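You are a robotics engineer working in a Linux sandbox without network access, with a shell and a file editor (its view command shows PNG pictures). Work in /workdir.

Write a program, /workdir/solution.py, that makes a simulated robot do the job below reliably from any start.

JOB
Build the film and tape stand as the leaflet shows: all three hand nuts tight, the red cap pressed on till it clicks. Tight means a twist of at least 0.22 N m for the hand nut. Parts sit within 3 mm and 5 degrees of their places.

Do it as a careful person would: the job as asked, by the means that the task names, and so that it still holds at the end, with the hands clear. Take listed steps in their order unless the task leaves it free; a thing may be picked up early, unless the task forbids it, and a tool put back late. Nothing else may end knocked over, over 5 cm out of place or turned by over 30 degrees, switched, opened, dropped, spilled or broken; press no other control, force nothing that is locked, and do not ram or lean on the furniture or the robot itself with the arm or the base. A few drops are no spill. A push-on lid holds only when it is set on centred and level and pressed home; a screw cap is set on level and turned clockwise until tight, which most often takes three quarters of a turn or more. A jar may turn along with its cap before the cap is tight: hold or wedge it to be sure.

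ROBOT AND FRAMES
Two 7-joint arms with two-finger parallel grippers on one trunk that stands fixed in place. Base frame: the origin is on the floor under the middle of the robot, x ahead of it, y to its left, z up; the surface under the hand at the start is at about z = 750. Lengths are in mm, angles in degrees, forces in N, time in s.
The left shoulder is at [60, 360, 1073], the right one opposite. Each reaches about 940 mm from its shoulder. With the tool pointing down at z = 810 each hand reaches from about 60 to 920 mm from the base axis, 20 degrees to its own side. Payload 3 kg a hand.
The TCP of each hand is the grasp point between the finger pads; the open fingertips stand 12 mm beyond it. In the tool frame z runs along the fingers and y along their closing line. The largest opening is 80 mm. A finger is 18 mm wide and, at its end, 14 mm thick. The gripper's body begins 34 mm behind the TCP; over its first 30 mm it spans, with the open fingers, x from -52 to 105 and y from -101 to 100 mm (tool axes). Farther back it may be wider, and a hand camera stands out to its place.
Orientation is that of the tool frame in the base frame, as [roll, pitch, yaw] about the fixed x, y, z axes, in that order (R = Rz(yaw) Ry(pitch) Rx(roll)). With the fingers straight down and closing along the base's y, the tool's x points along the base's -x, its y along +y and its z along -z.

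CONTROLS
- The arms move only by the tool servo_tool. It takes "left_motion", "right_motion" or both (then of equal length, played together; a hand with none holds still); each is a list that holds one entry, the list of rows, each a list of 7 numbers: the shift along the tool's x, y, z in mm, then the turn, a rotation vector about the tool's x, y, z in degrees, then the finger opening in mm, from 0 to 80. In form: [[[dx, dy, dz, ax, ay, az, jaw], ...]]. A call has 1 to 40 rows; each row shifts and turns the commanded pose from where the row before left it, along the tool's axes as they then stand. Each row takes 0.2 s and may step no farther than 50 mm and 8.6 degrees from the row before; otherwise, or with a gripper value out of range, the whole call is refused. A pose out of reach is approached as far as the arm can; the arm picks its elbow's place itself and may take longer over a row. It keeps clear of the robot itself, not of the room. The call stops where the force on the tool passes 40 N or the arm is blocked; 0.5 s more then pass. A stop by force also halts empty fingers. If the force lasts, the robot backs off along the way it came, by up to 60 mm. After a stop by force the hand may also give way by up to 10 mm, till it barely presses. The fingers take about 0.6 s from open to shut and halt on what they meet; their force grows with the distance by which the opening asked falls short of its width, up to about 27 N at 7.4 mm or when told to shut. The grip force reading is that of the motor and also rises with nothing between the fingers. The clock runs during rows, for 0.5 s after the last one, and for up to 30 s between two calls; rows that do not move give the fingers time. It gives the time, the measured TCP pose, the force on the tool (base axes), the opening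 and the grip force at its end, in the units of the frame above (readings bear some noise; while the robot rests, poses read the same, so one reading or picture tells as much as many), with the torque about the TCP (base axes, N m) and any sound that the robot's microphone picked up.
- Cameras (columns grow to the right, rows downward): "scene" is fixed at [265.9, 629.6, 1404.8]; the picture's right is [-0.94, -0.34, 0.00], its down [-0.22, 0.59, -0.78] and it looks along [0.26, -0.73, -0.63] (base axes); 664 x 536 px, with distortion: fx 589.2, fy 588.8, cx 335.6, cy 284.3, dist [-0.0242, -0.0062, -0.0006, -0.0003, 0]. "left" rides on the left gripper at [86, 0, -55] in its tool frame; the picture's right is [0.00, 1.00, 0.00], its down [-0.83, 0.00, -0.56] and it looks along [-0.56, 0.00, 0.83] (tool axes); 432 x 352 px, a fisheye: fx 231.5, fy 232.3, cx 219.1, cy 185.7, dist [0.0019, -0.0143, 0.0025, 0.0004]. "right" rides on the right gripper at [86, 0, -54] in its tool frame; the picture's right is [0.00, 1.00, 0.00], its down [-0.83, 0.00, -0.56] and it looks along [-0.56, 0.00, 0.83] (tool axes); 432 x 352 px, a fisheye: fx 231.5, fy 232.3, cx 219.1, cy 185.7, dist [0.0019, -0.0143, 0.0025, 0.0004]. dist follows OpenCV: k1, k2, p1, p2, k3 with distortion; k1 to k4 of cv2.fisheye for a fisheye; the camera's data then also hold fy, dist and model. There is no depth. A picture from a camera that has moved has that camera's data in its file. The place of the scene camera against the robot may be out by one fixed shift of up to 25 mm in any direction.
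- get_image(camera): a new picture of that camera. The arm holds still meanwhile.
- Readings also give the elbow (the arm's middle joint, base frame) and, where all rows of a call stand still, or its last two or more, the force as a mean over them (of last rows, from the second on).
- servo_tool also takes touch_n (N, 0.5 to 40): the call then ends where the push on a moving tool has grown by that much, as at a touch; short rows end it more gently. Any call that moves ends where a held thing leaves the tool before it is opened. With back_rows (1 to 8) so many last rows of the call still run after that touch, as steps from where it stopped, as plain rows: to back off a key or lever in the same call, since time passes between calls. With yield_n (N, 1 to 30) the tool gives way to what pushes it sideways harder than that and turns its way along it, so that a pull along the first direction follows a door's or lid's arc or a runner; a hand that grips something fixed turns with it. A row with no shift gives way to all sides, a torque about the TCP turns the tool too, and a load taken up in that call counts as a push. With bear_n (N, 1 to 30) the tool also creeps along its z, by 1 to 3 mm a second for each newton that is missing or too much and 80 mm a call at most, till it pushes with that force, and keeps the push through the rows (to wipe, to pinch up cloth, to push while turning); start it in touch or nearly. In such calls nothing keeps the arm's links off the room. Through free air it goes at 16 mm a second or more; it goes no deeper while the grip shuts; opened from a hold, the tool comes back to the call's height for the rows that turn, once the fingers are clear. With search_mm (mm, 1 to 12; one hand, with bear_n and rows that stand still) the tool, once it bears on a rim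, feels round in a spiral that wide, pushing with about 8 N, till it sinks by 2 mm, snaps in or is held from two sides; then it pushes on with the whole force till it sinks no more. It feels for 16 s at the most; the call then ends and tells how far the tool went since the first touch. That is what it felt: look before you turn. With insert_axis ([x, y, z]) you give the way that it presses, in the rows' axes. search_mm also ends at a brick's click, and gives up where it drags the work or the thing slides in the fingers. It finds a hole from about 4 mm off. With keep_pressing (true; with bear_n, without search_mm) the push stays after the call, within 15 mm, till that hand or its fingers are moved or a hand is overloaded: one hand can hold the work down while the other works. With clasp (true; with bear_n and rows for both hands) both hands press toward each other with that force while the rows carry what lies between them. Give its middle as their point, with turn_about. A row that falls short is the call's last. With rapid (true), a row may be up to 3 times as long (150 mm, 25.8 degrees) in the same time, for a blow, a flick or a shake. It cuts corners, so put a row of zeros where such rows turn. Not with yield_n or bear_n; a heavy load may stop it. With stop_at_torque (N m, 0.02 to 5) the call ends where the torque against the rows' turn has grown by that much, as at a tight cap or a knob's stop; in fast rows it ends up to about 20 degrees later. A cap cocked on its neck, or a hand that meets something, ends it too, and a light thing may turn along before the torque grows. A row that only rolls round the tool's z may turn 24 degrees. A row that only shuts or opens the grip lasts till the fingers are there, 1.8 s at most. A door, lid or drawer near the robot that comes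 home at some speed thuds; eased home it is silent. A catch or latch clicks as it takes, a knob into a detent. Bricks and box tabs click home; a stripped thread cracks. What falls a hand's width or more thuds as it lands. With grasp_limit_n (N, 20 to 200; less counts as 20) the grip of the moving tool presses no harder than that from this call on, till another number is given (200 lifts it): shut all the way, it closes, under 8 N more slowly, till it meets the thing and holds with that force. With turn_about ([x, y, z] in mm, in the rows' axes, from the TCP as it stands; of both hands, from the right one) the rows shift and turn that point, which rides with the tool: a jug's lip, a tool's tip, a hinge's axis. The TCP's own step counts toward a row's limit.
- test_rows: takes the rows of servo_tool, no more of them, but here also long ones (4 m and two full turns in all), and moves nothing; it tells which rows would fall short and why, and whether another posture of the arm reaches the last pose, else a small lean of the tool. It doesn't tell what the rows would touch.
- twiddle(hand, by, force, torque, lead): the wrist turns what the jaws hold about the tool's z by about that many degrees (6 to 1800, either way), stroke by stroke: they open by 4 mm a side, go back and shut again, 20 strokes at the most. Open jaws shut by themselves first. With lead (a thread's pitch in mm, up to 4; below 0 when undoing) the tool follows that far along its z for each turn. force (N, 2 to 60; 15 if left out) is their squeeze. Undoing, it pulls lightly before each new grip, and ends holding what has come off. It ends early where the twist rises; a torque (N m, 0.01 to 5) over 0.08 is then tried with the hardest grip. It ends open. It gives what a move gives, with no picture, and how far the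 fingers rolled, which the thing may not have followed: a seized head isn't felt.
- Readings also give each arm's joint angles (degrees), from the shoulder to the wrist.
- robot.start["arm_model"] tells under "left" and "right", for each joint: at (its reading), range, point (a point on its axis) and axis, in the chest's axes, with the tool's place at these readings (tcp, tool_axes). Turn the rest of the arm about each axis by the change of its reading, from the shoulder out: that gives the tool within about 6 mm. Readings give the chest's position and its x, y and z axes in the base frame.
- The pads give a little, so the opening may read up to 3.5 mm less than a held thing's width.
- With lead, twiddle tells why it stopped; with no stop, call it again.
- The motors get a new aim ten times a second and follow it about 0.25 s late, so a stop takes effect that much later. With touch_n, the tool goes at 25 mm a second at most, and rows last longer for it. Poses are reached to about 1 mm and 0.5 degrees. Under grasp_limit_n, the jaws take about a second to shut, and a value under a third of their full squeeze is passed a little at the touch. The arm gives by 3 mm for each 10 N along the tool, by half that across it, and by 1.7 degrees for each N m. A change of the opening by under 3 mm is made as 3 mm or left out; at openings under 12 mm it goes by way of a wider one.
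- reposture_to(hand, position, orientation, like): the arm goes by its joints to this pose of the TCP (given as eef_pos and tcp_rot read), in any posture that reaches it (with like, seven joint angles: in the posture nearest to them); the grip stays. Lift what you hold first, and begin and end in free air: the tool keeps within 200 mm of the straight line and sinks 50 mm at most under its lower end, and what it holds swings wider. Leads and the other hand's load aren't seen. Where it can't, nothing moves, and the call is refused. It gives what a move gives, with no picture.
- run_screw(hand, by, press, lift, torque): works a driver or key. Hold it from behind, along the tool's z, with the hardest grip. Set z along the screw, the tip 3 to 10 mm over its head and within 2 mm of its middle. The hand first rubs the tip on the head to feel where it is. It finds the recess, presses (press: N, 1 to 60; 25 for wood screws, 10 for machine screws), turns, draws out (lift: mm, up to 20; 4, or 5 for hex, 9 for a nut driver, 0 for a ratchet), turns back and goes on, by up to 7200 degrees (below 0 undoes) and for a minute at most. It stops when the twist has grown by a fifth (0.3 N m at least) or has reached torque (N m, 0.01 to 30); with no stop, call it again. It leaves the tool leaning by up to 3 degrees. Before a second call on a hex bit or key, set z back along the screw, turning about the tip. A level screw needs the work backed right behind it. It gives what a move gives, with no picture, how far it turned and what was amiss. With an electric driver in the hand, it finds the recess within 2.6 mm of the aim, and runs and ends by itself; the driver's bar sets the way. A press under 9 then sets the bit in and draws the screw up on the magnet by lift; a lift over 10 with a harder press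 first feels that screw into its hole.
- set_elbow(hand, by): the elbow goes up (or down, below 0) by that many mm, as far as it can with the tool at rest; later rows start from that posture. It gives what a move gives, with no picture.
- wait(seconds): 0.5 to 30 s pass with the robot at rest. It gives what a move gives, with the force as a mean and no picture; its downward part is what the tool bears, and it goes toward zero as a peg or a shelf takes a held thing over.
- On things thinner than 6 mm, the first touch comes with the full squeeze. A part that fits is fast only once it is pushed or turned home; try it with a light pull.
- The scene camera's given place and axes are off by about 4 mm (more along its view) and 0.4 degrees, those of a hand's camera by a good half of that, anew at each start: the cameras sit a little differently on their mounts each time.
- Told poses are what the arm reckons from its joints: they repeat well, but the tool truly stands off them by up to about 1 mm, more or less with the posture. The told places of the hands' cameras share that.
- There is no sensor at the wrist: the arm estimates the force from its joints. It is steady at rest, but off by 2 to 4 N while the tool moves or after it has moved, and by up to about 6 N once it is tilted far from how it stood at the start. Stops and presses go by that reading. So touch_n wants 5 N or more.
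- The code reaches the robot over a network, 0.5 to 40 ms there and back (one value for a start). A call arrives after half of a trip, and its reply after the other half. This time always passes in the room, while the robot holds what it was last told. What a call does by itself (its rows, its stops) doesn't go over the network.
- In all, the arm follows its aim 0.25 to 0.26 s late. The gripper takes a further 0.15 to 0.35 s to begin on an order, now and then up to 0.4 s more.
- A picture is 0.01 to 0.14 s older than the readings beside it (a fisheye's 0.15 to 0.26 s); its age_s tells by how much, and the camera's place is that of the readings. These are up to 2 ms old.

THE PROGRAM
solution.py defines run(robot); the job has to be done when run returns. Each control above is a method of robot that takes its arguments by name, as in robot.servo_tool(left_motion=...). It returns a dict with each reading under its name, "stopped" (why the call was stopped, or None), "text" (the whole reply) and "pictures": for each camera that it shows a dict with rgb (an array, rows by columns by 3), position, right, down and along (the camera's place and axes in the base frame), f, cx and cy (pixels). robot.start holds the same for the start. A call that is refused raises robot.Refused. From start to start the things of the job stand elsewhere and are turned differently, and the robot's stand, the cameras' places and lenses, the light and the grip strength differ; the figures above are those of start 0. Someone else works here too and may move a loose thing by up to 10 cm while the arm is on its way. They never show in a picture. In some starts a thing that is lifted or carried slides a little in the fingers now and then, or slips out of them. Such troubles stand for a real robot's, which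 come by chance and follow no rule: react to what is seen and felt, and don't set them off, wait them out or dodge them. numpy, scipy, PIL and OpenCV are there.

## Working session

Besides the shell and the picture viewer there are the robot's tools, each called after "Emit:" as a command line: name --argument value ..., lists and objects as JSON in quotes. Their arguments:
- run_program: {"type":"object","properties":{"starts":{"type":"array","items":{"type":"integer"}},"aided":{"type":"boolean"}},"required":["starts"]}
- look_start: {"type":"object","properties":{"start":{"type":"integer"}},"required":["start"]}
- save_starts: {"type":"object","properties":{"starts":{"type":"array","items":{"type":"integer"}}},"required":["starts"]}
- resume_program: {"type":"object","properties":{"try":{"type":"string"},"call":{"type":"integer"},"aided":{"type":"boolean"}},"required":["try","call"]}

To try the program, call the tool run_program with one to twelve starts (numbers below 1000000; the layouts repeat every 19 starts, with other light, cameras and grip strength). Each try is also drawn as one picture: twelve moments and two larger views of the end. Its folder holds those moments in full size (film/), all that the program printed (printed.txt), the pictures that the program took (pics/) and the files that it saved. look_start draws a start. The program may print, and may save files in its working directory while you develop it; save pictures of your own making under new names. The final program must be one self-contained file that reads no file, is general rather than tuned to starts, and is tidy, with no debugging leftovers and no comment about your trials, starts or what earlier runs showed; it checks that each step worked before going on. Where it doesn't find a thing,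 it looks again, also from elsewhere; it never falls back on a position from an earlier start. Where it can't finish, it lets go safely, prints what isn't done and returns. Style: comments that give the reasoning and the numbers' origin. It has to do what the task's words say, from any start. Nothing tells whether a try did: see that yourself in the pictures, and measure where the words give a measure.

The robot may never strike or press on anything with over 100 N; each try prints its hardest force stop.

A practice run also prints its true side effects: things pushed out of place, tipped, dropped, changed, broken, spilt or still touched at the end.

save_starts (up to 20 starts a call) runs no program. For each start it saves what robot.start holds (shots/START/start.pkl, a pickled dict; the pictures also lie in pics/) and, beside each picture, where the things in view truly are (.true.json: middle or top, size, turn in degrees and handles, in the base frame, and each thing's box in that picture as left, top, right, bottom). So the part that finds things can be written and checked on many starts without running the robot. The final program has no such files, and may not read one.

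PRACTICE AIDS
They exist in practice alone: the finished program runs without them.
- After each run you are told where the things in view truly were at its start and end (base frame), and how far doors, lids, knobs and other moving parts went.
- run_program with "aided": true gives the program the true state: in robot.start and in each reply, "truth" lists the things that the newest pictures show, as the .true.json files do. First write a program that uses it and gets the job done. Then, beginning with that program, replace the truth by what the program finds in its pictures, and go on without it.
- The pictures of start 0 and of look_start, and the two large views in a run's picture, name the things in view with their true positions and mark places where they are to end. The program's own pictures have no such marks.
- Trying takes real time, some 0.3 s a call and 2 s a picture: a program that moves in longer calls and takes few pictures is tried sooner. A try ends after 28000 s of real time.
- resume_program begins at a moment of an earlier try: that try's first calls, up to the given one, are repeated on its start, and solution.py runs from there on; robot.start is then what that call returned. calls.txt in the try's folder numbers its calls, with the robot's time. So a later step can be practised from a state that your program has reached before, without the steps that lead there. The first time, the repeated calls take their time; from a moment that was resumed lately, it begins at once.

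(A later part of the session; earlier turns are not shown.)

Emit:
run_program --starts '[105,106,107,108,109,110,111,112,113,120,121,122]'

```text
start 105: the program ran to its end; ended at 1262 s after 400 calls; force stops 0; side effects: none; picture: runs/049_start105/film.png
truly, at the start (base frame, mm): tape hub middle [477.0, 210.0, 782.0], turned -89.0 degrees; clear tape roll middle [706.0, 355.0, 780.0], turned -149.0 degrees; cover disc middle [513.0, -285.0, 765.0], turned -90.0 degrees; tape hub middle [529.0, 355.0, 782.0], turned -19.0 degrees; red tape roll middle [646.0, 205.0, 780.0], turned -89.0 degrees; cover disc middle [514.0, -447.0, 765.0], turned 108.0 degrees; brake pad middle [763.0, -410.0, 758.0], turned -83.0 degrees; film seat middle [633.0, -345.0, 766.0], turned -90.0 degrees; black film roll middle [658.0, -432.0, 806.0], turned -90.0 degrees; film cone middle [623.0, -258.0, 772.0], turned -90.0 degrees; brass spacer middle [669.0, 117.0, 763.0], turned -147.0 degrees; film guide middle [713.0, -340.0, 806.0], turned -90.0 degrees; pin cap middle [647.0, -124.0, 764.0], turned -104.0 degrees; hand nut middle [717.0, 28.0, 764.0], turned 180.0 degrees; hand nut middle [643.0, 45.0, 764.0], turned 26.0 degrees; hand nut middle [708.0, -45.0, 764.0], turned -40.0 degrees
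truly, at the end (base frame, mm): clear tape roll middle [523.0, 75.0, 793.0], turned -149.0 degrees; cover disc middle [522.0, -38.0, 828.0], turned -173.0 degrees; red tape roll middle [521.0, -37.0, 793.0], turned -62.0 degrees; cover disc middle [522.0, 74.0, 828.0], turned 96.0 degrees; brake pad middle [536.0, -168.0, 770.0], turned -63.0 degrees; film seat middle [537.0, -168.0, 784.0], turned -91.0 degrees; black film roll middle [538.0, -168.0, 829.0], turned -93.0 degrees; film cone middle [537.0, -168.0, 881.0], turned -88.0 degrees; brass spacer middle [536.0, -167.0, 905.0], turned -157.0 degrees; film guide middle [482.0, -118.0, 816.0], turned -35.0 degrees; pin cap middle [482.0, -118.0, 875.0], turned -91.0 degrees; hand nut middle [537.0, -168.0, 920.0], turned 163.0 degrees; hand nut middle [522.0, -37.0, 846.0], turned 30.0 degrees; hand nut middle [522.0, 75.0, 846.0], turned -56.0 degrees; teal t-shirt middle [321.0, -636.0, 787.0], its own corners (two of the hem, then the upper outer ends) [[320.0, -716.0, 752.0], [309.0, -642.0, 751.0], [414.0, -587.0, 751.0], [238.0, -690.0, 751.0]], the middle of its top edge [334.0, -552.0, 755.0], 19% lying open; washcloth middle [530.0, -598.0, 772.0], its own corners [[519.0, -646.0, 753.0], [591.0, -558.0, 753.0], [496.0, -577.0, 789.0], [437.0, -668.0, 753.0]], 28% lying open
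[0] the brake pad does not go on its post
[16] END t 1262.3 calls 400 pics 115 cpu 74 elbow [194. 305.]

start 106: the program ran to its end; ended at 1188 s after 359 calls; force stops 0; side effects: none; picture: runs/049_start106/film.png
truly, at the start (base frame, mm): tape hub middle [419.0, 212.0, 780.0], turned 16.0 degrees; clear tape roll middle [733.0, 349.0, 780.0], turned -123.0 degrees; cover disc middle [513.0, -285.0, 765.0], turned -90.0 degrees; tape hub middle [439.0, 343.0, 782.0], turned -73.0 degrees; red tape roll middle [668.0, 196.0, 780.0], turned -90.0 degrees; cover disc middle [513.0, -409.0, 765.0], turned -90.0 degrees; brake pad middle [800.0, -341.0, 754.0], turned -134.0 degrees; film seat middle [626.0, -361.0, 766.0], turned 178.0 degrees; black film roll middle [736.0, -482.0, 804.0], turned 49.0 degrees; film cone middle [634.0, -198.0, 772.0], turned 38.0 degrees; brass spacer middle [614.0, 16.0, 763.0], turned 70.0 degrees; film guide middle [713.0, -340.0, 806.0], turned -90.0 degrees; pin cap middle [691.0, 2.0, 764.0], turned -74.0 degrees; hand nut middle [692.0, -102.0, 764.0], turned 147.0 degrees; hand nut middle [705.0, 80.0, 764.0], turned -124.0 degrees; hand nut middle [623.0, 91.0, 764.0], turned 135.0 degrees
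truly, at the end (base frame, mm): tape hub middle [523.0, 76.0, 792.0], turned 10.0 degrees; clear tape roll middle [524.0, 76.0, 793.0], turned -121.0 degrees; cover disc middle [523.0, -37.0, 828.0], turned -180.0 degrees; tape hub middle [523.0, -37.0, 792.0], turned -51.0 degrees; red tape roll middle [523.0, -37.0, 793.0], turned -62.0 degrees; cover disc middle [523.0, 75.0, 828.0], turned -73.0 degrees; brake pad middle [537.0, -168.0, 770.0], turned -131.0 degrees; film seat middle [537.0, -168.0, 784.0], turned 178.0 degrees; black film roll middle [537.0, -168.0, 829.0], turned 47.0 degrees; film cone middle [537.0, -167.0, 881.0], turned 34.0 degrees; brass spacer middle [537.0, -167.0, 905.0], turned 58.0 degrees; film guide middle [483.0, -118.0, 816.0], turned -39.0 degrees; pin cap middle [483.0, -118.0, 875.0], turned -61.0 degrees; hand nut middle [523.0, 75.0, 846.0], turned 138.0 degrees; hand nut middle [523.0, -37.0, 846.0], turned 168.0 degrees; hand nut middle [537.0, -168.0, 920.0], turned 152.0 degrees
[16] END t 1188.4 calls 359 pics 100 cpu 72 elbow [325. 236.]

start 107: the program ran to its end; ended at 1297 s after 415 calls; force stops 1, the hardest at 40 N; side effects: none; picture: runs/049_start107/film.png
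truly, at the start (base frame, mm): tape hub middle [531.0, 149.0, 782.0], turned 99.0 degrees; clear tape roll middle [755.0, 293.0, 780.0], turned 67.0 degrees; cover disc middle [563.0, -335.0, 765.0], turned -90.0 degrees; tape hub middle [579.0, 287.0, 782.0], turned 0.0 degrees; red tape roll middle [718.0, 146.0, 780.0], turned -90.0 degrees; cover disc middle [560.0, -483.0, 765.0], turned -154.0 degrees; brake pad middle [760.0, -315.0, 760.0], turned -90.0 degrees; film seat middle [831.0, -398.0, 760.0], turned -24.0 degrees; black film roll middle [683.0, -512.0, 806.0], turned 17.0 degrees; film cone middle [673.0, -308.0, 772.0], turned -90.0 degrees; brass spacer middle [781.0, -19.0, 763.0], turned 11.0 degrees; film guide middle [763.0, -390.0, 806.0], turned -90.0 degrees; pin cap middle [685.0, -206.0, 764.0], turned -116.0 degrees; hand nut middle [686.0, -105.0, 764.0], turned 97.0 degrees; hand nut middle [770.0, -149.0, 764.0], turned 71.0 degrees; hand nut middle [768.0, -86.0, 764.0], turned -172.0 degrees
truly, at the end (base frame, mm): clear tape roll middle [574.0, 26.0, 793.0], turned 72.0 degrees; cover disc middle [573.0, -88.0, 828.0], turned -178.0 degrees; tape hub middle [573.0, -88.0, 792.0], turned 30.0 degrees; red tape roll middle [573.0, -87.0, 793.0], turned -177.0 degrees; cover disc middle [574.0, 25.0, 828.0], turned -140.0 degrees; brake pad middle [587.0, -218.0, 770.0], turned -108.0 degrees; film seat middle [587.0, -218.0, 784.0], turned -22.0 degrees; black film roll middle [587.0, -218.0, 829.0], turned 10.0 degrees; film cone middle [587.0, -219.0, 881.0], turned -91.0 degrees; brass spacer middle [587.0, -218.0, 905.0], turned 1.0 degrees; film guide middle [533.0, -169.0, 816.0], turned -32.0 degrees; pin cap middle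 [533.0, -168.0, 875.0], turned -86.0 degrees; hand nut middle [573.0, -87.0, 846.0], turned -6.0 degrees; hand nut middle [573.0, 25.0, 846.0], turned 61.0 degrees; hand nut middle [587.0, -218.0, 920.0], turned -170.0 degrees; teal t-shirt middle [371.0, -686.0, 787.0], its own corners (two of the hem, then the upper outer ends) [[370.0, -766.0, 752.0], [359.0, -692.0, 751.0], [464.0, -637.0, 751.0], [288.0, -740.0, 751.0]], the middle of its top edge [384.0, -602.0, 755.0], 19% lying open
[8] ! STOP c 185 stopped in row 6 (right hand): the held thing left the tool; the commanded pose is now the measured one
[8] the cover disc has slipped out of the fingers
[10] ! STOP c 285 stopped in row 10 (right hand): the force on the tool passed its limit at 40 N (the readings are from after th
[16] END t 1296.9 calls 415 pics 124 cpu 84 elbow [380. 248.]

start 108: the program ran to its end; ended at 1180 s after 352 calls; force stops 1, the hardest at 40 N; side effects: none; picture: runs/049_start108/film.png
truly, at the start (base frame, mm): tape hub middle [536.0, 172.0, 782.0], turned -40.0 degrees; clear tape roll middle [718.0, 278.0, 780.0], turned -90.0 degrees; cover disc middle [563.0, -335.0, 765.0], turned -90.0 degrees; tape hub middle [544.0, 311.0, 782.0], turned -87.0 degrees; red tape roll middle [718.0, 146.0, 780.0], turned -90.0 degrees; cover disc middle [563.0, -459.0, 765.0], turned -90.0 degrees; brake pad middle [738.0, -314.0, 760.0], turned -157.0 degrees; film seat middle [817.0, -412.0, 764.0], turned 100.0 degrees; black film roll middle [729.0, -495.0, 806.0], turned -54.0 degrees; film cone middle [697.0, -133.0, 772.0], turned 45.0 degrees; brass spacer middle [712.0, -209.0, 763.0], turned 142.0 degrees; film guide middle [763.0, -390.0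, 806.0], turned -90.0 degrees; pin cap middle [700.0, -249.0, 764.0], turned -117.0 degrees; hand nut middle [751.0, -9.0, 764.0], turned -129.0 degrees; hand nut middle [726.0, 55.0, 764.0], turned 135.0 degrees; hand nut middle [698.0, -18.0, 764.0], turned -90.0 degrees
truly, at the end (base frame, mm): clear tape roll middle [573.0, 25.0, 793.0], turned -95.0 degrees; cover disc middle [572.0, -86.0, 828.0], turned -85.0 degrees; red tape roll middle [573.0, -87.0, 793.0], turned -156.0 degrees; cover disc middle [572.0, 26.0, 828.0], turned 54.0 degrees; brake pad middle [587.0, -218.0, 770.0], turned -153.0 degrees; film seat middle [586.0, -218.0, 784.0], turned 98.0 degrees; black film roll middle [586.0, -218.0, 829.0], turned -59.0 degrees; film cone middle [587.0, -218.0, 881.0], turned 42.0 degrees; brass spacer middle [586.0, -217.0, 905.0], turned 141.0 degrees; film guide middle [532.0, -168.0, 816.0], turned -43.0 degrees; pin cap middle [533.0, -168.0, 875.0], turned -170.0 degrees; hand nut middle [587.0, -218.0, 920.0], turned -149.0 degrees; hand nut middle [572.0, 25.0, 846.0], turned 124.0 degrees; hand nut middle [572.0, -87.0, 846.0], turned -85.0 degrees; teal t-shirt middle [371.0, -686.0, 787.0], its own corners (two of the hem, then the upper outer ends) [[370.0, -766.0, 752.0], [359.0, -692.0, 751.0], [464.0, -637.0, 751.0], [288.0, -740.0, 751.0]], the middle of its top edge [384.0, -602.0, 755.0], 19% lying open; washcloth middle [580.0, -648.0, 772.0], its own corners [[569.0, -696.0, 753.0], [641.0, -608.0, 753.0], [546.0, -627.0, 789.0], [487.0, -718.0, 753.0]], 28% lying open
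[10] ! STOP c 231 stopped in row 10 (right hand): the force on the tool passed its limit at 40 N (the readings are from after th
[16] END t 1180.2 calls 352 pics 95 cpu 59 elbow [377. 216.]

start 109: the program ran to its end; ended at 1127 s after 328 calls; force stops 0; side effects: none; picture: runs/049_start109/film.png
truly, at the start (base frame, mm): tape hub middle [523.0, 200.0, 782.0], turned -90.0 degrees; clear tape roll middle [733.0, 327.0, 780.0], turned 166.0 degrees; cover disc middle [513.0, -285.0, 765.0], turned -90.0 degrees; tape hub middle [439.0, 321.0, 782.0], turned 100.0 degrees; red tape roll middle [668.0, 196.0, 780.0], turned -90.0 degrees; cover disc middle [514.0, -454.0, 765.0], turned 96.0 degrees; brake pad middle [637.0, -357.0, 760.0], turned -109.0 degrees; film seat middle [788.0, -404.0, 760.0], turned -119.0 degrees; black film roll middle [669.0, -485.0, 804.0], turned 95.0 degrees; film cone middle [644.0, -220.0, 772.0], turned -90.0 degrees; brass spacer middle [616.0, 23.0, 763.0], turned -10.0 degrees; film guide middle [713.0, -340.0, 806.0], turned -90.0 degrees; pin cap middle [668.0, -39.0, 764.0], turned 100.0 degrees; hand nut middle [633.0, 105.0, 764.0], turned -90.0 degrees; hand nut middle [703.0, 100.0, 764.0], turned -90.0 degrees; hand nut middle [646.0, -79.0, 764.0], turned 180.0 degrees
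truly, at the end (base frame, mm): tape hub middle [521.0, 75.0, 792.0], turned -91.0 degrees; clear tape roll middle [521.0, 74.0, 793.0], turned 168.0 degrees; cover disc middle [521.0, -37.0, 828.0], turned 180.0 degrees; red tape roll middle [522.0, -38.0, 793.0], turned -67.0 degrees; cover disc middle [522.0, 75.0, 828.0], turned 78.0 degrees; brake pad middle [537.0, -168.0, 770.0], turned -94.0 degrees; film seat middle [537.0, -167.0, 784.0], turned -115.0 degrees; black film roll middle [537.0, -167.0, 829.0], turned 100.0 degrees; film cone middle [537.0, -167.0, 881.0], turned -91.0 degrees; brass spacer middle [537.0, -167.0, 905.0], turned -17.0 degrees; film guide middle [483.0, -118.0, 816.0], turned -38.0 degrees; pin cap middle [482.0, -118.0, 875.0], turned 145.0 degrees; hand nut middle [537.0, -168.0, 920.0], turned -110.0 degrees; hand nut middle [522.0, -37.0, 846.0], turned -151.0 degrees; hand nut middle [522.0, 75.0, 846.0], turned 169.0 degrees; teal t-shirt middle [321.0, -636.0, 787.0], its own corners (two of the hem, then the upper outer ends) [[321.0, -716.0, 752.0], [310.0, -642.0, 751.0], [415.0, -587.0, 751.0], [239.0, -690.0, 751.0]], the middle of its top edge [334.0, -552.0, 755.0], 19% lying open
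[16] END t 1127.4 calls 328 pics 89 cpu 56 elbow [260. 231.]

start 110: the program ran to its end; ended at 1163 s after 354 calls; force stops 0; side effects: none; picture: runs/049_start110/film.png
truly, at the start (base frame, mm): tape hub middle [573.0, 150.0, 782.0], turned -90.0 degrees; clear tape roll middle [781.0, 296.0, 780.0], turned 146.0 degrees; cover disc middle [563.0, -335.0, 765.0], turned -90.0 degrees; tape hub middle [500.0, 348.0, 782.0], turned 48.0 degrees; red tape roll middle [718.0, 146.0, 780.0], turned -90.0 degrees; cover disc middle [546.0, -485.0, 765.0], turned -42.0 degrees; brake pad middle [858.0, -346.0, 754.0], turned -180.0 degrees; film seat middle [683.0, -395.0, 766.0], turned -90.0 degrees; black film roll middle [735.0, -500.0, 806.0], turned 48.0 degrees; film cone middle [680.0, -114.0, 772.0], turned -82.0 degrees; brass spacer middle [763.0, -159.0, 763.0], turned 100.0 degrees; film guide middle [763.0, -390.0, 806.0], turned -90.0 degrees; pin cap middle [742.0, -224.0, 764.0], turned -26.0 degrees; hand nut middle [683.0, 55.0, 764.0], turned -90.0 degrees; hand nut middle [741.0, 54.0, 764.0], turned 120.0 degrees; hand nut middle [757.0, -39.0, 764.0], turned 94.0 degrees
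truly, at the end (base frame, mm): clear tape roll middle [574.0, 24.0, 793.0], turned 150.0 degrees; cover disc middle [573.0, -87.0, 828.0], turned -94.0 degrees; red tape roll middle [572.0, -87.0, 793.0], turned -60.0 degrees; cover disc middle [573.0, 24.0, 828.0], turned -64.0 degrees; brake pad middle [587.0, -218.0, 770.0], turned -104.0 degrees; film seat middle [587.0, -219.0, 784.0], turned -93.0 degrees; black film roll middle [587.0, -218.0, 829.0], turned 43.0 degrees; film cone middle [587.0, -218.0, 881.0], turned -100.0 degrees; brass spacer middle [587.0, -218.0, 905.0], turned 109.0 degrees; film guide middle [533.0, -168.0, 816.0], turned -96.0 degrees; pin cap middle [533.0, -168.0, 875.0], turned -57.0 degrees; hand nut middle [587.0, -218.0, 920.0], turned -100.0 degrees; hand nut middle [573.0, -87.0, 846.0], turned 66.0 degrees; hand nut middle [572.0, 25.0, 846.0], turned 81.0 degrees; teal t-shirt middle [371.0, -686.0, 787.0], its own corners (two of the hem, then the upper outer ends) [[371.0, -766.0, 752.0], [360.0, -692.0, 751.0], [465.0, -637.0, 751.0], [289.0, -740.0, 751.0]], the middle of its top edge [384.0, -602.0, 755.0], 19% lying open; washcloth middle [580.0, -648.0, 772.0], its own corners [[569.0, -696.0, 753.0], [641.0, -608.0, 753.0], [546.0, -627.0, 789.0], [487.0, -718.0, 753.0]], 28% lying open
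[16] END t 1163.2 calls 354 pics 98 cpu 58 elbow [363. 118.]

start 111: the program ran to its end; ended at 1148 s after 351 calls; force stops 0; side effects: none; picture: runs/049_start111/film.png
truly, at the start (base frame, mm): tape hub middle [573.0, 200.0, 782.0], turned -90.0 degrees; clear tape roll middle [640.0, 330.0, 780.0], turned 94.0 degrees; cover disc middle [563.0, -285.0, 765.0], turned -90.0 degrees; tape hub middle [508.0, 336.0, 782.0], turned -163.0 degrees; red tape roll middle [783.0, 308.0, 780.0], turned -11.0 degrees; cover disc middle [563.0, -409.0, 765.0], turned -90.0 degrees; brake pad middle [883.0, -361.0, 754.0], turned 75.0 degrees; film seat middle [741.0, -281.0, 766.0], turned 68.0 degrees; black film roll middle [719.0, -445.0, 806.0], turned 124.0 degrees; film cone middle [700.0, -107.0, 772.0], turned 162.0 degrees; brass spacer middle [702.0, -12.0, 763.0], turned -142.0 degrees; film guide middle [763.0, -340.0, 806.0], turned -90.0 degrees; pin cap middle [748.0, -10.0, 764.0], turned 130.0 degrees; hand nut middle [772.0, -85.0, 764.0], turned 84.0 degrees; hand nut middle [702.0, 158.0, 764.0], turned 15.0 degrees; hand nut middle [758.0, 152.0, 764.0], turned 126.0 degrees
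truly, at the end (base frame, mm): tape hub middle [572.0, 75.0, 792.0], turned -81.0 degrees; clear tape roll middle [572.0, 75.0, 793.0], turned 88.0 degrees; cover disc middle [572.0, -37.0, 828.0], turned -97.0 degrees; red tape roll middle [572.0, -37.0, 793.0], turned 19.0 degrees; cover disc middle [572.0, 75.0, 828.0], turned -107.0 degrees; brake pad middle [586.0, -168.0, 770.0], turned -137.0 degrees; film seat middle [587.0, -167.0, 784.0], turned 73.0 degrees; black film roll middle [587.0, -168.0, 829.0], turned 120.0 degrees; film cone middle [586.0, -168.0, 881.0], turned 161.0 degrees; brass spacer middle [587.0, -168.0, 905.0], turned -140.0 degrees; film guide middle [533.0, -118.0, 816.0], turned -42.0 degrees; pin cap middle [533.0, -118.0, 875.0], turned 144.0 degrees; hand nut middle [587.0, -168.0, 920.0], turned 63.0 degrees; hand nut middle [572.0, -37.0, 846.0], turned 44.0 degrees; hand nut middle [572.0, 75.0, 846.0], turned 110.0 degrees; teal t-shirt middle [371.0, -636.0, 787.0], its own corners (two of the hem, then the upper outer ends) [[371.0, -716.0, 752.0], [360.0, -642.0, 751.0], [465.0, -587.0, 751.0], [289.0, -690.0, 751.0]], the middle of its top edge [384.0, -552.0, 755.0], 19% lying open
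[16] END t 1147.8 calls 351 pics 96 cpu 57 elbow [293. 114.]

start 112: the program ran to its end; ended at 1169 s after 346 calls; force stops 0; side effects: none; picture: runs/049_start112/film.png
truly, at the start (base frame, mm): tape hub middle [427.0, 93.0, 781.0], turned 177.0 degrees; clear tape roll middle [668.0, 228.0, 780.0], turned -90.0 degrees; cover disc middle [513.0, -385.0, 765.0], turned -90.0 degrees; tape hub middle [451.0, 267.0, 782.0], turned 116.0 degrees; red tape roll middle [668.0, 96.0, 780.0], turned -90.0 degrees; cover disc middle [507.0, -544.0, 765.0], turned 114.0 degrees; brake pad middle [809.0, -477.0, 754.0], turned 26.0 degrees; film seat middle [633.0, -445.0, 766.0], turned -90.0 degrees; black film roll middle [611.0, -567.0, 806.0], turned -4.0 degrees; film cone middle [623.0, -358.0, 772.0], turned -90.0 degrees; brass spacer middle [622.0, -165.0, 763.0], turned 71.0 degrees; film guide middle [713.0, -440.0, 806.0], turned -90.0 degrees; pin cap middle [724.0, -123.0, 764.0], turned -110.0 degrees; hand nut middle [708.0, -171.0, 764.0], turned -141.0 degrees; hand nut middle [662.0, -230.0, 764.0], turned -69.0 degrees; hand nut middle [671.0, -22.0, 764.0], turned 178.0 degrees
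truly, at the end (base frame, mm): clear tape roll middle [524.0, -26.0, 793.0], turned -86.0 degrees; cover disc middle [523.0, -138.0, 828.0], turned -79.0 degrees; red tape roll middle [523.0, -138.0, 793.0], turned 173.0 degrees; cover disc middle [523.0, -25.0, 828.0], turned 88.0 degrees; brake pad middle [537.0, -268.0, 770.0], turned 13.0 degrees; film seat middle [538.0, -268.0, 784.0], turned -92.0 degrees; black film roll middle [538.0, -268.0, 829.0], turned -4.0 degrees; film cone middle [537.0, -268.0, 881.0], turned -87.0 degrees; brass spacer middle [537.0, -268.0, 905.0], turned 61.0 degrees; film guide middle [483.0, -218.0, 816.0], turned -138.0 degrees; pin cap middle [483.0, -218.0, 875.0], turned -143.0 degrees; hand nut middle [523.0, -25.0, 846.0], turned -171.0 degrees; hand nut middle [537.0, -268.0, 920.0], turned 57.0 degrees; hand nut middle [523.0, -137.0, 846.0], turned 52.0 degrees; teal t-shirt middle [321.0, -736.0, 787.0], its own corners (two of the hem, then the upper outer ends) [[321.0, -816.0, 752.0], [310.0, -742.0, 751.0], [415.0, -687.0, 751.0], [239.0, -790.0, 751.0]], the middle of its top edge [334.0, -652.0, 755.0], 19% lying open; washcloth middle [530.0, -698.0, 772.0], its own corners [[519.0, -746.0, 753.0], [591.0, -658.0, 753.0], [496.0, -677.0, 789.0], [437.0, -768.0, 753.0]], 28% lying open
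[16] END t 1168.5 calls 346 pics 95 cpu 66 elbow [426.  44.]

start 113: the program ran to its end; ended at 1091 s after 530 calls; force stops 0; side effects: stand film is still touched; picture: runs/049_start113/film.png
truly, at the start (base frame, mm): tape hub middle [523.0, 200.0, 782.0], turned -90.0 degrees; clear tape roll middle [757.0, 349.0, 779.0], turned 103.0 degrees; cover disc middle [513.0, -285.0, 765.0], turned -90.0 degrees; tape hub middle [508.0, 384.0, 782.0], turned 104.0 degrees; red tape roll middle [668.0, 196.0, 780.0], turned -90.0 degrees; cover disc middle [513.0, -409.0, 765.0], turned -90.0 degrees; brake pad middle [824.0, -346.0, 754.0], turned 65.0 degrees; film seat middle [627.0, -271.0, 766.0], turned 61.0 degrees; black film roll middle [763.0, -434.0, 804.0], turned 145.0 degrees; film cone middle [708.0, -112.0, 772.0], turned -74.0 degrees; brass spacer middle [616.0, -44.0, 763.0], turned 150.0 degrees; film guide middle [713.0, -340.0, 806.0], turned -90.0 degrees; pin cap middle [722.0, -27.0, 764.0], turned 18.0 degrees; hand nut middle [675.0, -26.0, 764.0], turned -14.0 degrees; hand nut middle [662.0, 93.0, 764.0], turned -97.0 degrees; hand nut middle [637.0, -183.0, 764.0], turned -143.0 degrees
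truly, at the end (base frame, mm): tape hub middle [524.0, 75.0, 792.0], turned -91.0 degrees; clear tape roll middle [524.0, 75.0, 793.0], turned 154.0 degrees; cover disc middle [513.0, -285.0, 765.0], turned -90.0 degrees; tape hub middle [524.0, -37.0, 792.0], turned 135.0 degrees; red tape roll middle [525.0, -37.0, 793.0], turned -61.0 degrees; cover disc middle [513.0, -409.0, 765.0], turned -90.0 degrees; brake pad middle [537.0, -168.0, 770.0], turned 115.0 degrees; film seat middle [538.0, -168.0, 784.0], turned 60.0 degrees; black film roll middle [-77.0, 77.0, 767.0], turned -33.0 degrees; film cone middle [708.0, -112.0, 772.0], turned -74.0 degrees; brass spacer middle [616.0, -44.0, 763.0], turned 150.0 degrees; film guide middle [713.0, -340.0, 806.0], turned -90.0 degrees; pin cap middle [722.0, -27.0, 764.0], turned 18.0 degrees; hand nut middle [675.0, -26.0, 764.0], turned -14.0 degrees; hand nut middle [662.0, 93.0, 764.0], turned -97.0 degrees; hand nut middle [637.0, -183.0, 764.0], turned -143.0 degrees
[5] ! STOP c 152 stopped in row 4 (left hand): the held thing left the tool; the commanded pose is now the measured one
[5] the clear tape roll has slipped out of the fingers
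[6] ! STOP c 230 stopped in row 15 (right hand): the held thing left the tool; the commanded pose is now the measured one
[6] the right hand was stopped in row 15 (right hand): the held thing left the tool; the commanded pose is now the measured one
[6] a black film roll is lost
[6] a black film roll is lost
[6] a black film roll is lost
[6] a black film roll is lost
[6] a black film roll is lost
[6] a black film roll is lost
[6] stopped, as the black film roll is not home on its post; not done:
[6] END t 1090.8 calls 530 pics 206 cpu 175 elbow [245. 377.]

start 120: the program ran to its end; ended at 1316 s after 416 calls; force stops 0; side effects: none; picture: runs/049_start120/film.png
truly, at the start (base frame, mm): tape hub middle [476.0, 307.0, 782.0], turned -26.0 degrees; clear tape roll middle [652.0, 454.0, 780.0], turned -76.0 degrees; cover disc middle [502.0, -181.0, 765.0], turned -177.0 degrees; tape hub middle [502.0, 464.0, 782.0], turned -60.0 degrees; red tape roll middle [656.0, 302.0, 780.0], turned 15.0 degrees; cover disc middle [513.0, -309.0, 765.0], turned -90.0 degrees; brake pad middle [811.0, -283.0, 754.0], turned -175.0 degrees; film seat middle [614.0, -249.0, 766.0], turned -175.0 degrees; black film roll middle [626.0, -354.0, 806.0], turned -114.0 degrees; film cone middle [623.0, -158.0, 772.0], turned -90.0 degrees; brass spacer middle [629.0, 1.0, 763.0], turned 56.0 degrees; film guide middle [713.0, -240.0, 806.0], turned -90.0 degrees; pin cap middle [621.0, 168.0, 764.0], turned -19.0 degrees; hand nut middle [690.0, 136.0, 764.0], turned 33.0 degrees; hand nut middle [672.0, 66.0, 764.0], turned 172.0 degrees; hand nut middle [717.0, -22.0, 764.0], turned 159.0 degrees
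truly, at the end (base frame, mm): tape hub middle [458.0, 298.0, 782.0], turned -19.0 degrees; clear tape roll middle [521.0, 175.0, 793.0], turned -74.0 degrees; cover disc middle [523.0, 63.0, 823.0], turned 97.0 degrees; red tape roll middle [522.0, 63.0, 790.0], turned -77.0 degrees; cover disc middle [522.0, 174.0, 828.0], turned -111.0 degrees; brake pad middle [537.0, -68.0, 770.0], turned -179.0 degrees; film seat middle [537.0, -69.0, 784.0], turned -176.0 degrees; black film roll middle [536.0, -69.0, 829.0], turned -119.0 degrees; film cone middle [537.0, -69.0, 881.0], turned -89.0 degrees; brass spacer middle [537.0, -68.0, 905.0], turned 66.0 degrees; film guide middle [483.0, -18.0, 816.0], turned -34.0 degrees; pin cap middle [483.0, -18.0, 875.0], turned -19.0 degrees; hand nut middle [523.0, 175.0, 846.0], turned 25.0 degrees; hand nut middle [523.0, 63.0, 846.0], turned 175.0 degrees; hand nut middle [537.0, -68.0, 920.0], turned 140.0 degrees; washcloth middle [530.0, -498.0, 772.0], its own corners [[519.0, -546.0, 753.0], [591.0, -458.0, 753.0], [496.0, -477.0, 789.0], [437.0, -568.0, 753.0]], 28% lying open
[2] ! STOP c 89 stopped in row 4 (left hand): the held thing left the tool; the commanded pose is now the measured one
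[2] the left hand was stopped in row 4 (left hand): the held thing left the tool; the commanded pose is now the measured one
[16] END t 1316.0 calls 416 pics 119 cpu 101 elbow [227. 305.]

start 121: the program ran to its end; ended at 1300 s after 402 calls; force stops 0; side effects: none; picture: runs/049_start121/film.png
truly, at the start (base frame, mm): tape hub middle [594.0, 304.0, 782.0], turned -25.0 degrees; clear tape roll middle [739.0, 399.0, 780.0], turned 88.0 degrees; cover disc middle [516.0, -234.0, 763.0], turned -162.0 degrees; tape hub middle [586.0, 439.0, 782.0], turned -115.0 degrees; red tape roll middle [768.0, 246.0, 780.0], turned -90.0 degrees; cover disc middle [611.0, -384.0, 765.0], turned 71.0 degrees; brake pad middle [901.0, -259.0, 754.0], turned 94.0 degrees; film seat middle [844.0, -372.0, 766.0], turned 32.0 degrees; black film roll middle [725.0, -384.0, 806.0], turned 105.0 degrees; film cone middle [723.0, -208.0, 772.0], turned -90.0 degrees; brass spacer middle [760.0, -34.0, 763.0], turned -162.0 degrees; film guide middle [813.0, -290.0, 806.0], turned -90.0 degrees; pin cap middle [776.0, -105.0, 764.0], turned -127.0 degrees; hand nut middle [820.0, 61.0, 764.0], turned -26.0 degrees; hand nut middle [779.0, 139.0, 764.0], turned -90.0 degrees; hand nut middle [715.0, 2.0, 764.0], turned 87.0 degrees
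truly, at the end (base frame, mm): clear tape roll middle [622.0, 125.0, 793.0], turned 87.0 degrees; cover disc middle [622.0, 14.0, 828.0], turned -111.0 degrees; red tape roll middle [623.0, 14.0, 793.0], turned -60.0 degrees; cover disc middle [622.0, 125.0, 828.0], turned 70.0 degrees; brake pad middle [636.0, -117.0, 770.0], turned 50.0 degrees; film seat middle [637.0, -118.0, 784.0], turned 36.0 degrees; black film roll middle [636.0, -118.0, 829.0], turned 111.0 degrees; film cone middle [636.0, -118.0, 881.0], turned -91.0 degrees; brass spacer middle [636.0, -117.0, 905.0], turned -164.0 degrees; film guide middle [582.0, -68.0, 816.0], turned -173.0 degrees; pin cap middle [583.0, -68.0, 875.0], turned -24.0 degrees; hand nut middle [622.0, 125.0, 846.0], turned -22.0 degrees; hand nut middle [622.0, 13.0, 846.0], turned -151.0 degrees; hand nut middle [637.0, -118.0, 920.0], turned -159.0 degrees; teal t-shirt middle [421.0, -586.0, 787.0], its own corners (two of the hem, then the upper outer ends) [[420.0, -666.0, 752.0], [410.0, -592.0, 751.0], [514.0, -537.0, 751.0], [338.0, -640.0, 751.0]], the middle of its top edge [434.0, -503.0, 755.0], 19% lying open; washcloth middle [630.0, -548.0, 772.0], its own corners [[619.0, -596.0, 753.0], [691.0, -508.0, 753.0], [596.0, -527.0, 789.0], [537.0, -618.0, 753.0]], 28% lying open
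[16] END t 1300.0 calls 402 pics 105 cpu 79 elbow [238. 146.]

start 122: the program ran to its end; ended at 1602 s after 554 calls; force stops 0; side effects: none; picture: runs/049_start122/film.png
truly, at the start (base frame, mm): tape hub middle [623.0, 200.0, 782.0], turned -90.0 degrees; clear tape roll middle [732.0, 349.0, 780.0], turned -166.0 degrees; cover disc middle [613.0, -285.0, 765.0], turned -90.0 degrees; tape hub middle [526.0, 325.0, 781.0], turned -58.0 degrees; red tape roll middle [768.0, 196.0, 780.0], turned -90.0 degrees; cover disc middle [613.0, -409.0, 765.0], turned -90.0 degrees; brake pad middle [940.0, -326.0, 754.0], turned 131.0 degrees; film seat middle [733.0, -345.0, 766.0], turned -90.0 degrees; black film roll middle [752.0, -465.0, 806.0], turned 77.0 degrees; film cone middle [723.0, -258.0, 772.0], turned -90.0 degrees; brass spacer middle [764.0, -164.0, 763.0], turned -7.0 degrees; film guide middle [813.0, -340.0, 806.0], turned -90.0 degrees; pin cap middle [714.0, 16.0, 764.0], turned -25.0 degrees; hand nut middle [757.0, 110.0, 764.0], turned 159.0 degrees; hand nut middle [766.0, -14.0, 764.0], turned -80.0 degrees; hand nut middle [820.0, -51.0, 764.0], turned -90.0 degrees
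truly, at the end (base frame, mm): clear tape roll middle [622.0, 76.0, 793.0], turned -149.0 degrees; cover disc middle [623.0, -37.0, 828.0], turned 177.0 degrees; red tape roll middle [622.0, -36.0, 793.0], turned -46.0 degrees; cover disc middle [622.0, 75.0, 828.0], turned -79.0 degrees; brake pad middle [637.0, -168.0, 770.0], turned 99.0 degrees; film seat middle [638.0, -167.0, 784.0], turned -94.0 degrees; black film roll middle [638.0, -167.0, 829.0], turned 92.0 degrees; film cone middle [637.0, -168.0, 881.0], turned -89.0 degrees; brass spacer middle [637.0, -168.0, 905.0], turned 3.0 degrees; film guide middle [583.0, -118.0, 816.0], turned -89.0 degrees; pin cap middle [583.0, -118.0, 875.0], turned -19.0 degrees; hand nut middle [623.0, -37.0, 846.0], turned 141.0 degrees; hand nut middle [622.0, 75.0, 846.0], turned -96.0 degrees; hand nut middle [637.0, -168.0, 920.0], turned -117.0 degrees; teal t-shirt middle [421.0, -636.0, 787.0], its own corners (two of the hem, then the upper outer ends) [[420.0, -716.0, 752.0], [409.0, -642.0, 751.0], [514.0, -587.0, 751.0], [338.0, -690.0, 751.0]], the middle of its top edge [434.0, -553.0, 755.0], 19% lying open; washcloth middle [630.0, -598.0, 772.0], its own corners [[619.0, -646.0, 753.0], [691.0, -558.0, 753.0], [596.0, -577.0, 789.0], [537.0, -668.0, 753.0]], 28% lying open
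[4] ! STOP c 184 stopped in row 10 (left hand): the held thing left the tool; the commanded pose is now the measured one
[4] the left hand was stopped in row 10 (left hand): the held thing left the tool; the commanded pose is now the measured one
[4] ! STOP c 260 stopped in row 6 (left hand): the held thing left the tool; the commanded pose is now the measured one
[4] the red tape roll has slipped out of the fingers
[16] END t 1602.3 calls 554 pics 168 cpu 111 elbow [248. 176.]
```

```bash
cd /workdir; W=200 dev/lg 049_start120 1 5; grep -A3 "STEP 8" runs/049_start120/log.txt | cut -c1-150; grep RISE runs/049_start120/log.txt | tr '\n' ' '
```

```text
STEP 1 tape hub fragile t=112 c64 cpu=10 resume@63
  grip v24 left tape hub m=[502.3 464.2 781.8] ax=[0. 0.] r=1.12 tcp=[502.3 464.2 809.3] yaw=-1 lean=[ 0. -0.] w22 spare=345
    l t=124 c69 touch [501.5 464.9 809.1] y-0 F[ 0.1  0.4 -1.4] w44.1 g0.0  
    l t=125 c70 jaw [501.5 464.9 809. ] y-0 F[ 0.1  0.3 -1.5] w20.6 g39.1  
  load v25 foot=[-0.6 -0.3 52.9] ax=[-0.1  0.3] r=1.01
  load v26 foot=[-0.1 -0.3 53.1] ax=[-0.1  0.3] r=1.03
  base v26 [522.8  60.1 765.9  -0.3] 
    l t=145 c77 touch [522.7  63.  819.2] y28 F[-0.6  0.7 -1.7] w20.3 g39.3  T
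    l t=146 c78 jaw [522.7  63.  819.2] y28 F[-0.7  0.7 -1.4] w37.4 g0.0  
  base v27 [523.4  59.4 765.9  -0.3] 
RISE -0.6
STEP 2 tape hub clear t=149 c81 cpu=12 resume@80
  grip v28 left tape hub m=[475.9 306.7 782. ] ax=[ 0. -0.] r=1.07 tcp=[475.9 306.7 809.5] yaw=32 lean=[ 0. -0.] w22 spare=380
    l t=157 c85 touch [475.4 306.9 810.1] y32 F[-0.3  1.5 -0.9] w44.1 g0.1  
    l t=159 c86 jaw [475.4 306.9 810.1] y32 F[-0.5  1.2 -0.7] w20.6 g39.5  
  load v29 foot=[-0.4 -0.3 54.3] ax=[0.  0.3] r=1.03
! STOP c 89 stopped in row 4 (left hand): the held thi LEFT
    l t=162 c89 move [487.4 273.8 856.9] y31 F[ 0.3  0.9 -1. ] w0.0 g27.5  LEFT
the left hand was stopped in row 4 (left hand): the held thi LEFT
    l t=163 c90 jaw [487.5 273.9 856.7] y31 F[ 0.3  0.9 -0.9] w0.0 g27.0  
    l t=165 c91 jaw [487.5 273.9 856.8] y31 F[ 0.4  1.  -0.9] w38.1 g0.0  
  base v30 [522.5  59.3 765.6  -0.3] 
  base v31 [523.   59.7 765.8  -0.3] 
  base v32 [522.8  58.8 765.9  -0.4] 
RISE None
  anyway v[49, 50, 51, 52, 53] [523.3  63.3 791.8] -> tape hub m=[523.7  62.9 792.2] ax=[ 0.3 -0.2] r=1.10 t0 e602
SURVEY 14 of 14 [] 
    [('red tape roll', 657, 302, 779), ('cover disc', 513, -308, 765), ('cover disc', 502, -181, 765), ('clear tape roll', 653, 454, 779), ('black film roll', 627, -355, 805), ('film seat', 615, -249,
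  grip v54 left tape hub m=[523.6  61.8 791.6] ax=[ 0. -0.] r=1.10 tcp=[523.6  61.8 819.1] yaw=-184 lean=[ 1.5 19.9] w22 spare=184
    l t=293 c146 touch [524.4  61.9 819.9] y-184 F[ 0.9  0.  -1.5] w44.1 g0.1  
    l t=295 c147 jaw [524.4  62.2 819.6] y-184 F[ 0.   1.2 -0.9] w20.3 g39.5  
  load v55 foot=[17.5  1.3 50.7] ax=[-19.4   0. ] r=0.99
  rest [292.6  61.6 803.5] y-183 lean[ 1.1 19.8] tilt 0
  load v56 foot=[17.6  1.3 51.1] ax=[-19.4   0.1] r=0.92
    l t=306 c153 touch [293.6  61.8 803.6] y-183 F[ 0.3 -0.5 -0.7] w20.3 g38.5  T
    l t=308 c154 jaw [293.6  61.8 803.7] y-183 F[ 0.2 -0.6 -0.9] w43.4 g0.0  
SETDOWN tape hub m=[292.8  60.4 776. ] ax=[-0.   0.1] r=0.00
  grip v57 left tape hub m=[292.7  60.4 775.9] ax=[-0.  0.] r=0.00 tcp=[292.7  60.4 803.4] yaw=-183 lean=[ 0. -0.] w22 spare=418
    l t=315 c159 touch [292.6  60.1 803. ] y-183 F[ 0.3 -0.2 -1.5] w43.4 g0.1  
    l t=316 c160 jaw [292.6  60.1 803.1] y-183 F[ 0.5  0.1 -1.7] w20.3 g38.3  
  load v58 foot=[ 0.5  1.5 53. ] ax=[-0.1 -0.2] r=0.98
  load v59 foot=[-0.   1.6 53.5] ax=[-0.  -0.1] r=1.02
  base v59 [522.1  58.8 766.   -0.3] 
    l t=325 c166 touch [521.8 173.6 904.3] y-153 F[ 0.2 -0.1 -1.2] w19.9 g38.8  T
  load v60 foot=[-0.2  1.4 52.9] ax=[-0. -0.] r=0.98
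  base v60 [522.3  58.8 765.9  -0.2] 
    l t=334 c168 search [523.2 175.  824.3] y-152 F[ 0.3  0.  -2.4] w19.9 g38.9  
    l t=335 c169 touch [523.6 175.2 819.3] y-152 F[0.5 0.7 1.9] w19.9 g39.1  
    l t=337 c170 jaw [523.5 175.2 818.6] y-152 F[ 0.4  0.6 -0.7] w37.8 g0.0  
  base v61 [522.6  59.1 766.1  -0.3] 
RISE -1.1
STEP 3 film seat film t=340 c173 cpu=51 resume@172
  reposture None
  grip v62 right film seat m=[ 614.8 -247.9  766.2] ax=[-0.  0.] r=1.13 tcp=[ 614.8 -247.9  774.7] yaw=56 lean=[ 0. -0.] w36 spare=229
    r t=365 c180 touch [ 614.7 -248.5  774.8] y56 F[ 0.  -0.2  1. ] w59.8 g0.1  
    r t=367 c181 jaw [ 614.7 -248.6  774.9] y56 F[ 0.3 -0.1  0.9] w35.7 g39.1  
  load v63 foot=[-0.6  0.7 19.1] ax=[ 0.  -0.1] r=1.15
  load v64 foot=[-0.7  0.9 18.7] ax=[-0.  -0.1] r=1.01
  base v64 [523.5  60.6 766.    0. ] 
    r t=379 c187 touch [538.5 -68.4 893.8] y55 F[-0.2  0.5  0.7] w35.7 g39.7  
    r t=380 c188 jaw [538.5 -68.4 893.8] y55 F[-0.2  0.4  1. ] w52.8 g0.1  thud
  base v65 [523.4  61.2 766.    0.1] 
RISE -1.9
STEP 4 red tape roll fragile t=384 c191 cpu=53 resume@190
  grip v66 left red tape roll m=[656.6 302.1 780.1] ax=[0. 0.] r=1.27 tcp=[658.  258.2 806.6] yaw=2 lean=[-0.  0.] w12 spare=194
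    l t=397 c196 touch [657.7 258.7 806.5] y2 F[ 0.2 -1.2 -0.7] w34.6 g0.2  
    l t=399 c197 jaw [657.7 258.7 806.4] y2 F[ 0.1 -1.5 -0.8] w11.2 g39.5  
  load v67 foot=[-0.7 43.6 50.9] ax=[0.  0.2] r=0.96
  load v68 foot=[-0.8 43.9 50.7] ax=[-0.   0.3] r=1.04
  base v68 [523.9  59.2 766.   -0.3] 
    l t=419 c204 touch [479.3  62.8 818.3] y-89 F[-0.6  1.  -2.6] w11.2 g38.8  
    l t=420 c205 jaw [479.1  62.8 818.4] y-89 F[-0.3  1.2 -1.3] w19.2 g0.0  
  base v69 [523.6  59.  765.9  -0.4] 
RISE -2.9
STEP 8 cover disc fragile t=532 c258 cpu=63 resume@257
  grip v82 right cover disc m=[ 502.6 -179.8  765.5] ax=[-0.  0.] r=1.23 tcp=[ 502.6 -179.8  773.1] yaw=24 lean=[ 0. -0.] w21 spare=315
    r t=541 c262 touch [ 503.1 -179.   773. ] y24 F[0.8 0.3 0.9] w43.0 g0.1  
    r t=542 c263 jaw [ 503.5 -178.9  773.2] y24 F[1.2 0.3 0.7] w19.9 g39.1  
RISE -2.4 RISE -0.6 RISE None RISE -1.1 RISE -1.9 RISE -2.9 RISE -0.2 RISE 0.2 RISE 0.2 RISE -2.9 RISE 0.2 RISE 0.7 RISE -0.5 RISE 0.4 RISE -0.1 RISE -0.5 RISE -0.1 
```

```bash
cd /workdir && W=170 dev/lg 049_start113 6 7 | head -14; W=170 dev/lg 049_start108 10 11;  W=170 dev/lg 049_start107 10 11 | tail -8
```

```text
STEP 6 black film roll film t=428 c221 cpu=40 resume@220
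  grip v75 right black film roll m=[ 308.7 -119.9  799.8] ax=[0. 0.] r=1.04 tcp=[ 308.7 -119.9  851. ] yaw=4 lean=[-0.  0.] w55 spare=458
    r t=442 c226 touch [ 308.5 -120.3  853.1] y4 F[-1.2 -1.   0.6] w77.0 g0.0  
    r t=444 c227 jaw [ 308.5 -120.5  853.3] y4 F[-2.  -1.   2.6] w54.8 g22.3  
  load v76 foot=[ -0.2  -0.2 102.5] ax=[ 0.1 -0.2] r=0.94
! STOP c 230 stopped in row 15 (right hand): the held thi LEFT
    r t=450 c230 move [ 498.5 -159.8 1042.3] y3 F[-0.8 -0.5  0.5] w0.0 g0.2  LEFT
the right hand was stopped in row 15 (right hand): the held thi LEFT
    r t=451 c231 jaw [ 497.7 -159.8 1042.7] y3 F[-1.4 -1.   0.6] w0.0 g16.7  
    r t=453 c232 jaw [ 497.7 -159.8 1042.7] y3 F[-1.4 -0.9  0.6] w70.7 g0.0  
  base v77 [523.3 -40.7 765.9  -0.1] 
  base v78 [523.4 -41.2 766.   -0.2] 
  base v79 [523.2 -40.9 765.9  -0.3] 
RISE None
STEP 10 film cone film t=455 c227 cpu=34 resume@226
  grip v68 right film cone m=[ 695.6 -133.3  772.1] ax=[ 0. -0.] r=1.18 tcp=[ 695.6 -133.3  787.6] yaw=170 lean=[ 0. -0.] w20 spare=124
! STOP c 231 stopped in row 10 (right hand): the force on the tool passed its limit at 40 N (the readings are from after th
    r t=462 c231 touch [ 695.4 -131.9  787.8] y170 F[-1.3 -0.7  2.6] w42.6 g0.3  after the stop); the commanded pose is now the measured one 
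    r t=464 c232 jaw [ 695.4 -131.9  787.9] y170 F[-1.  -1.4  2.3] w20.8 g43.2  
  load v69 foot=[ 0.3 -0.4 32.2] ax=[0.3 0.2] r=0.87
  load v70 foot=[ 0.3 -0.4 31.8] ax=[0.4 0.2] r=0.90
  base v70 [572.4 -90.  766.   -0.4] 
    r t=477 c238 touch [ 585.5 -218.1  896.6] y165 F[-4.3  0.6  2.9] w20.8 g43.1  T
    r t=479 c239 jaw [ 586.3 -218.5  896.8] y165 F[-1.4 -0.3  2.1] w35.8 g0.0  
  base v71 [572.6 -90.6 766.   -0.1] 
RISE 0.6
  base v95 [572.6 -89.  766.   -0.3] 
    r t=585 c292 touch [ 586.9 -218.1  937.5] y-4 F[ 0.   1.2 -1.3] w21.1 g38.7  T
  load v96 foot=[-0.1  1.1 31. ] ax=[-0.   0.1] r=0.98
  base v96 [572.5 -89.  765.9  -0.2] 
    r t=592 c294 search [ 585.9 -218.4  895.9] y-4 F[1.4 1.9 2.4] w21.1 g39.0  TWO
    r t=593 c295 jaw [ 585.9 -218.4  896. ] y-5 F[-0.1  1.1  1.6] w36.3 g0.2  
  base v97 [572.7 -89.5 766.   -0.2] 
RISE -1.2
```

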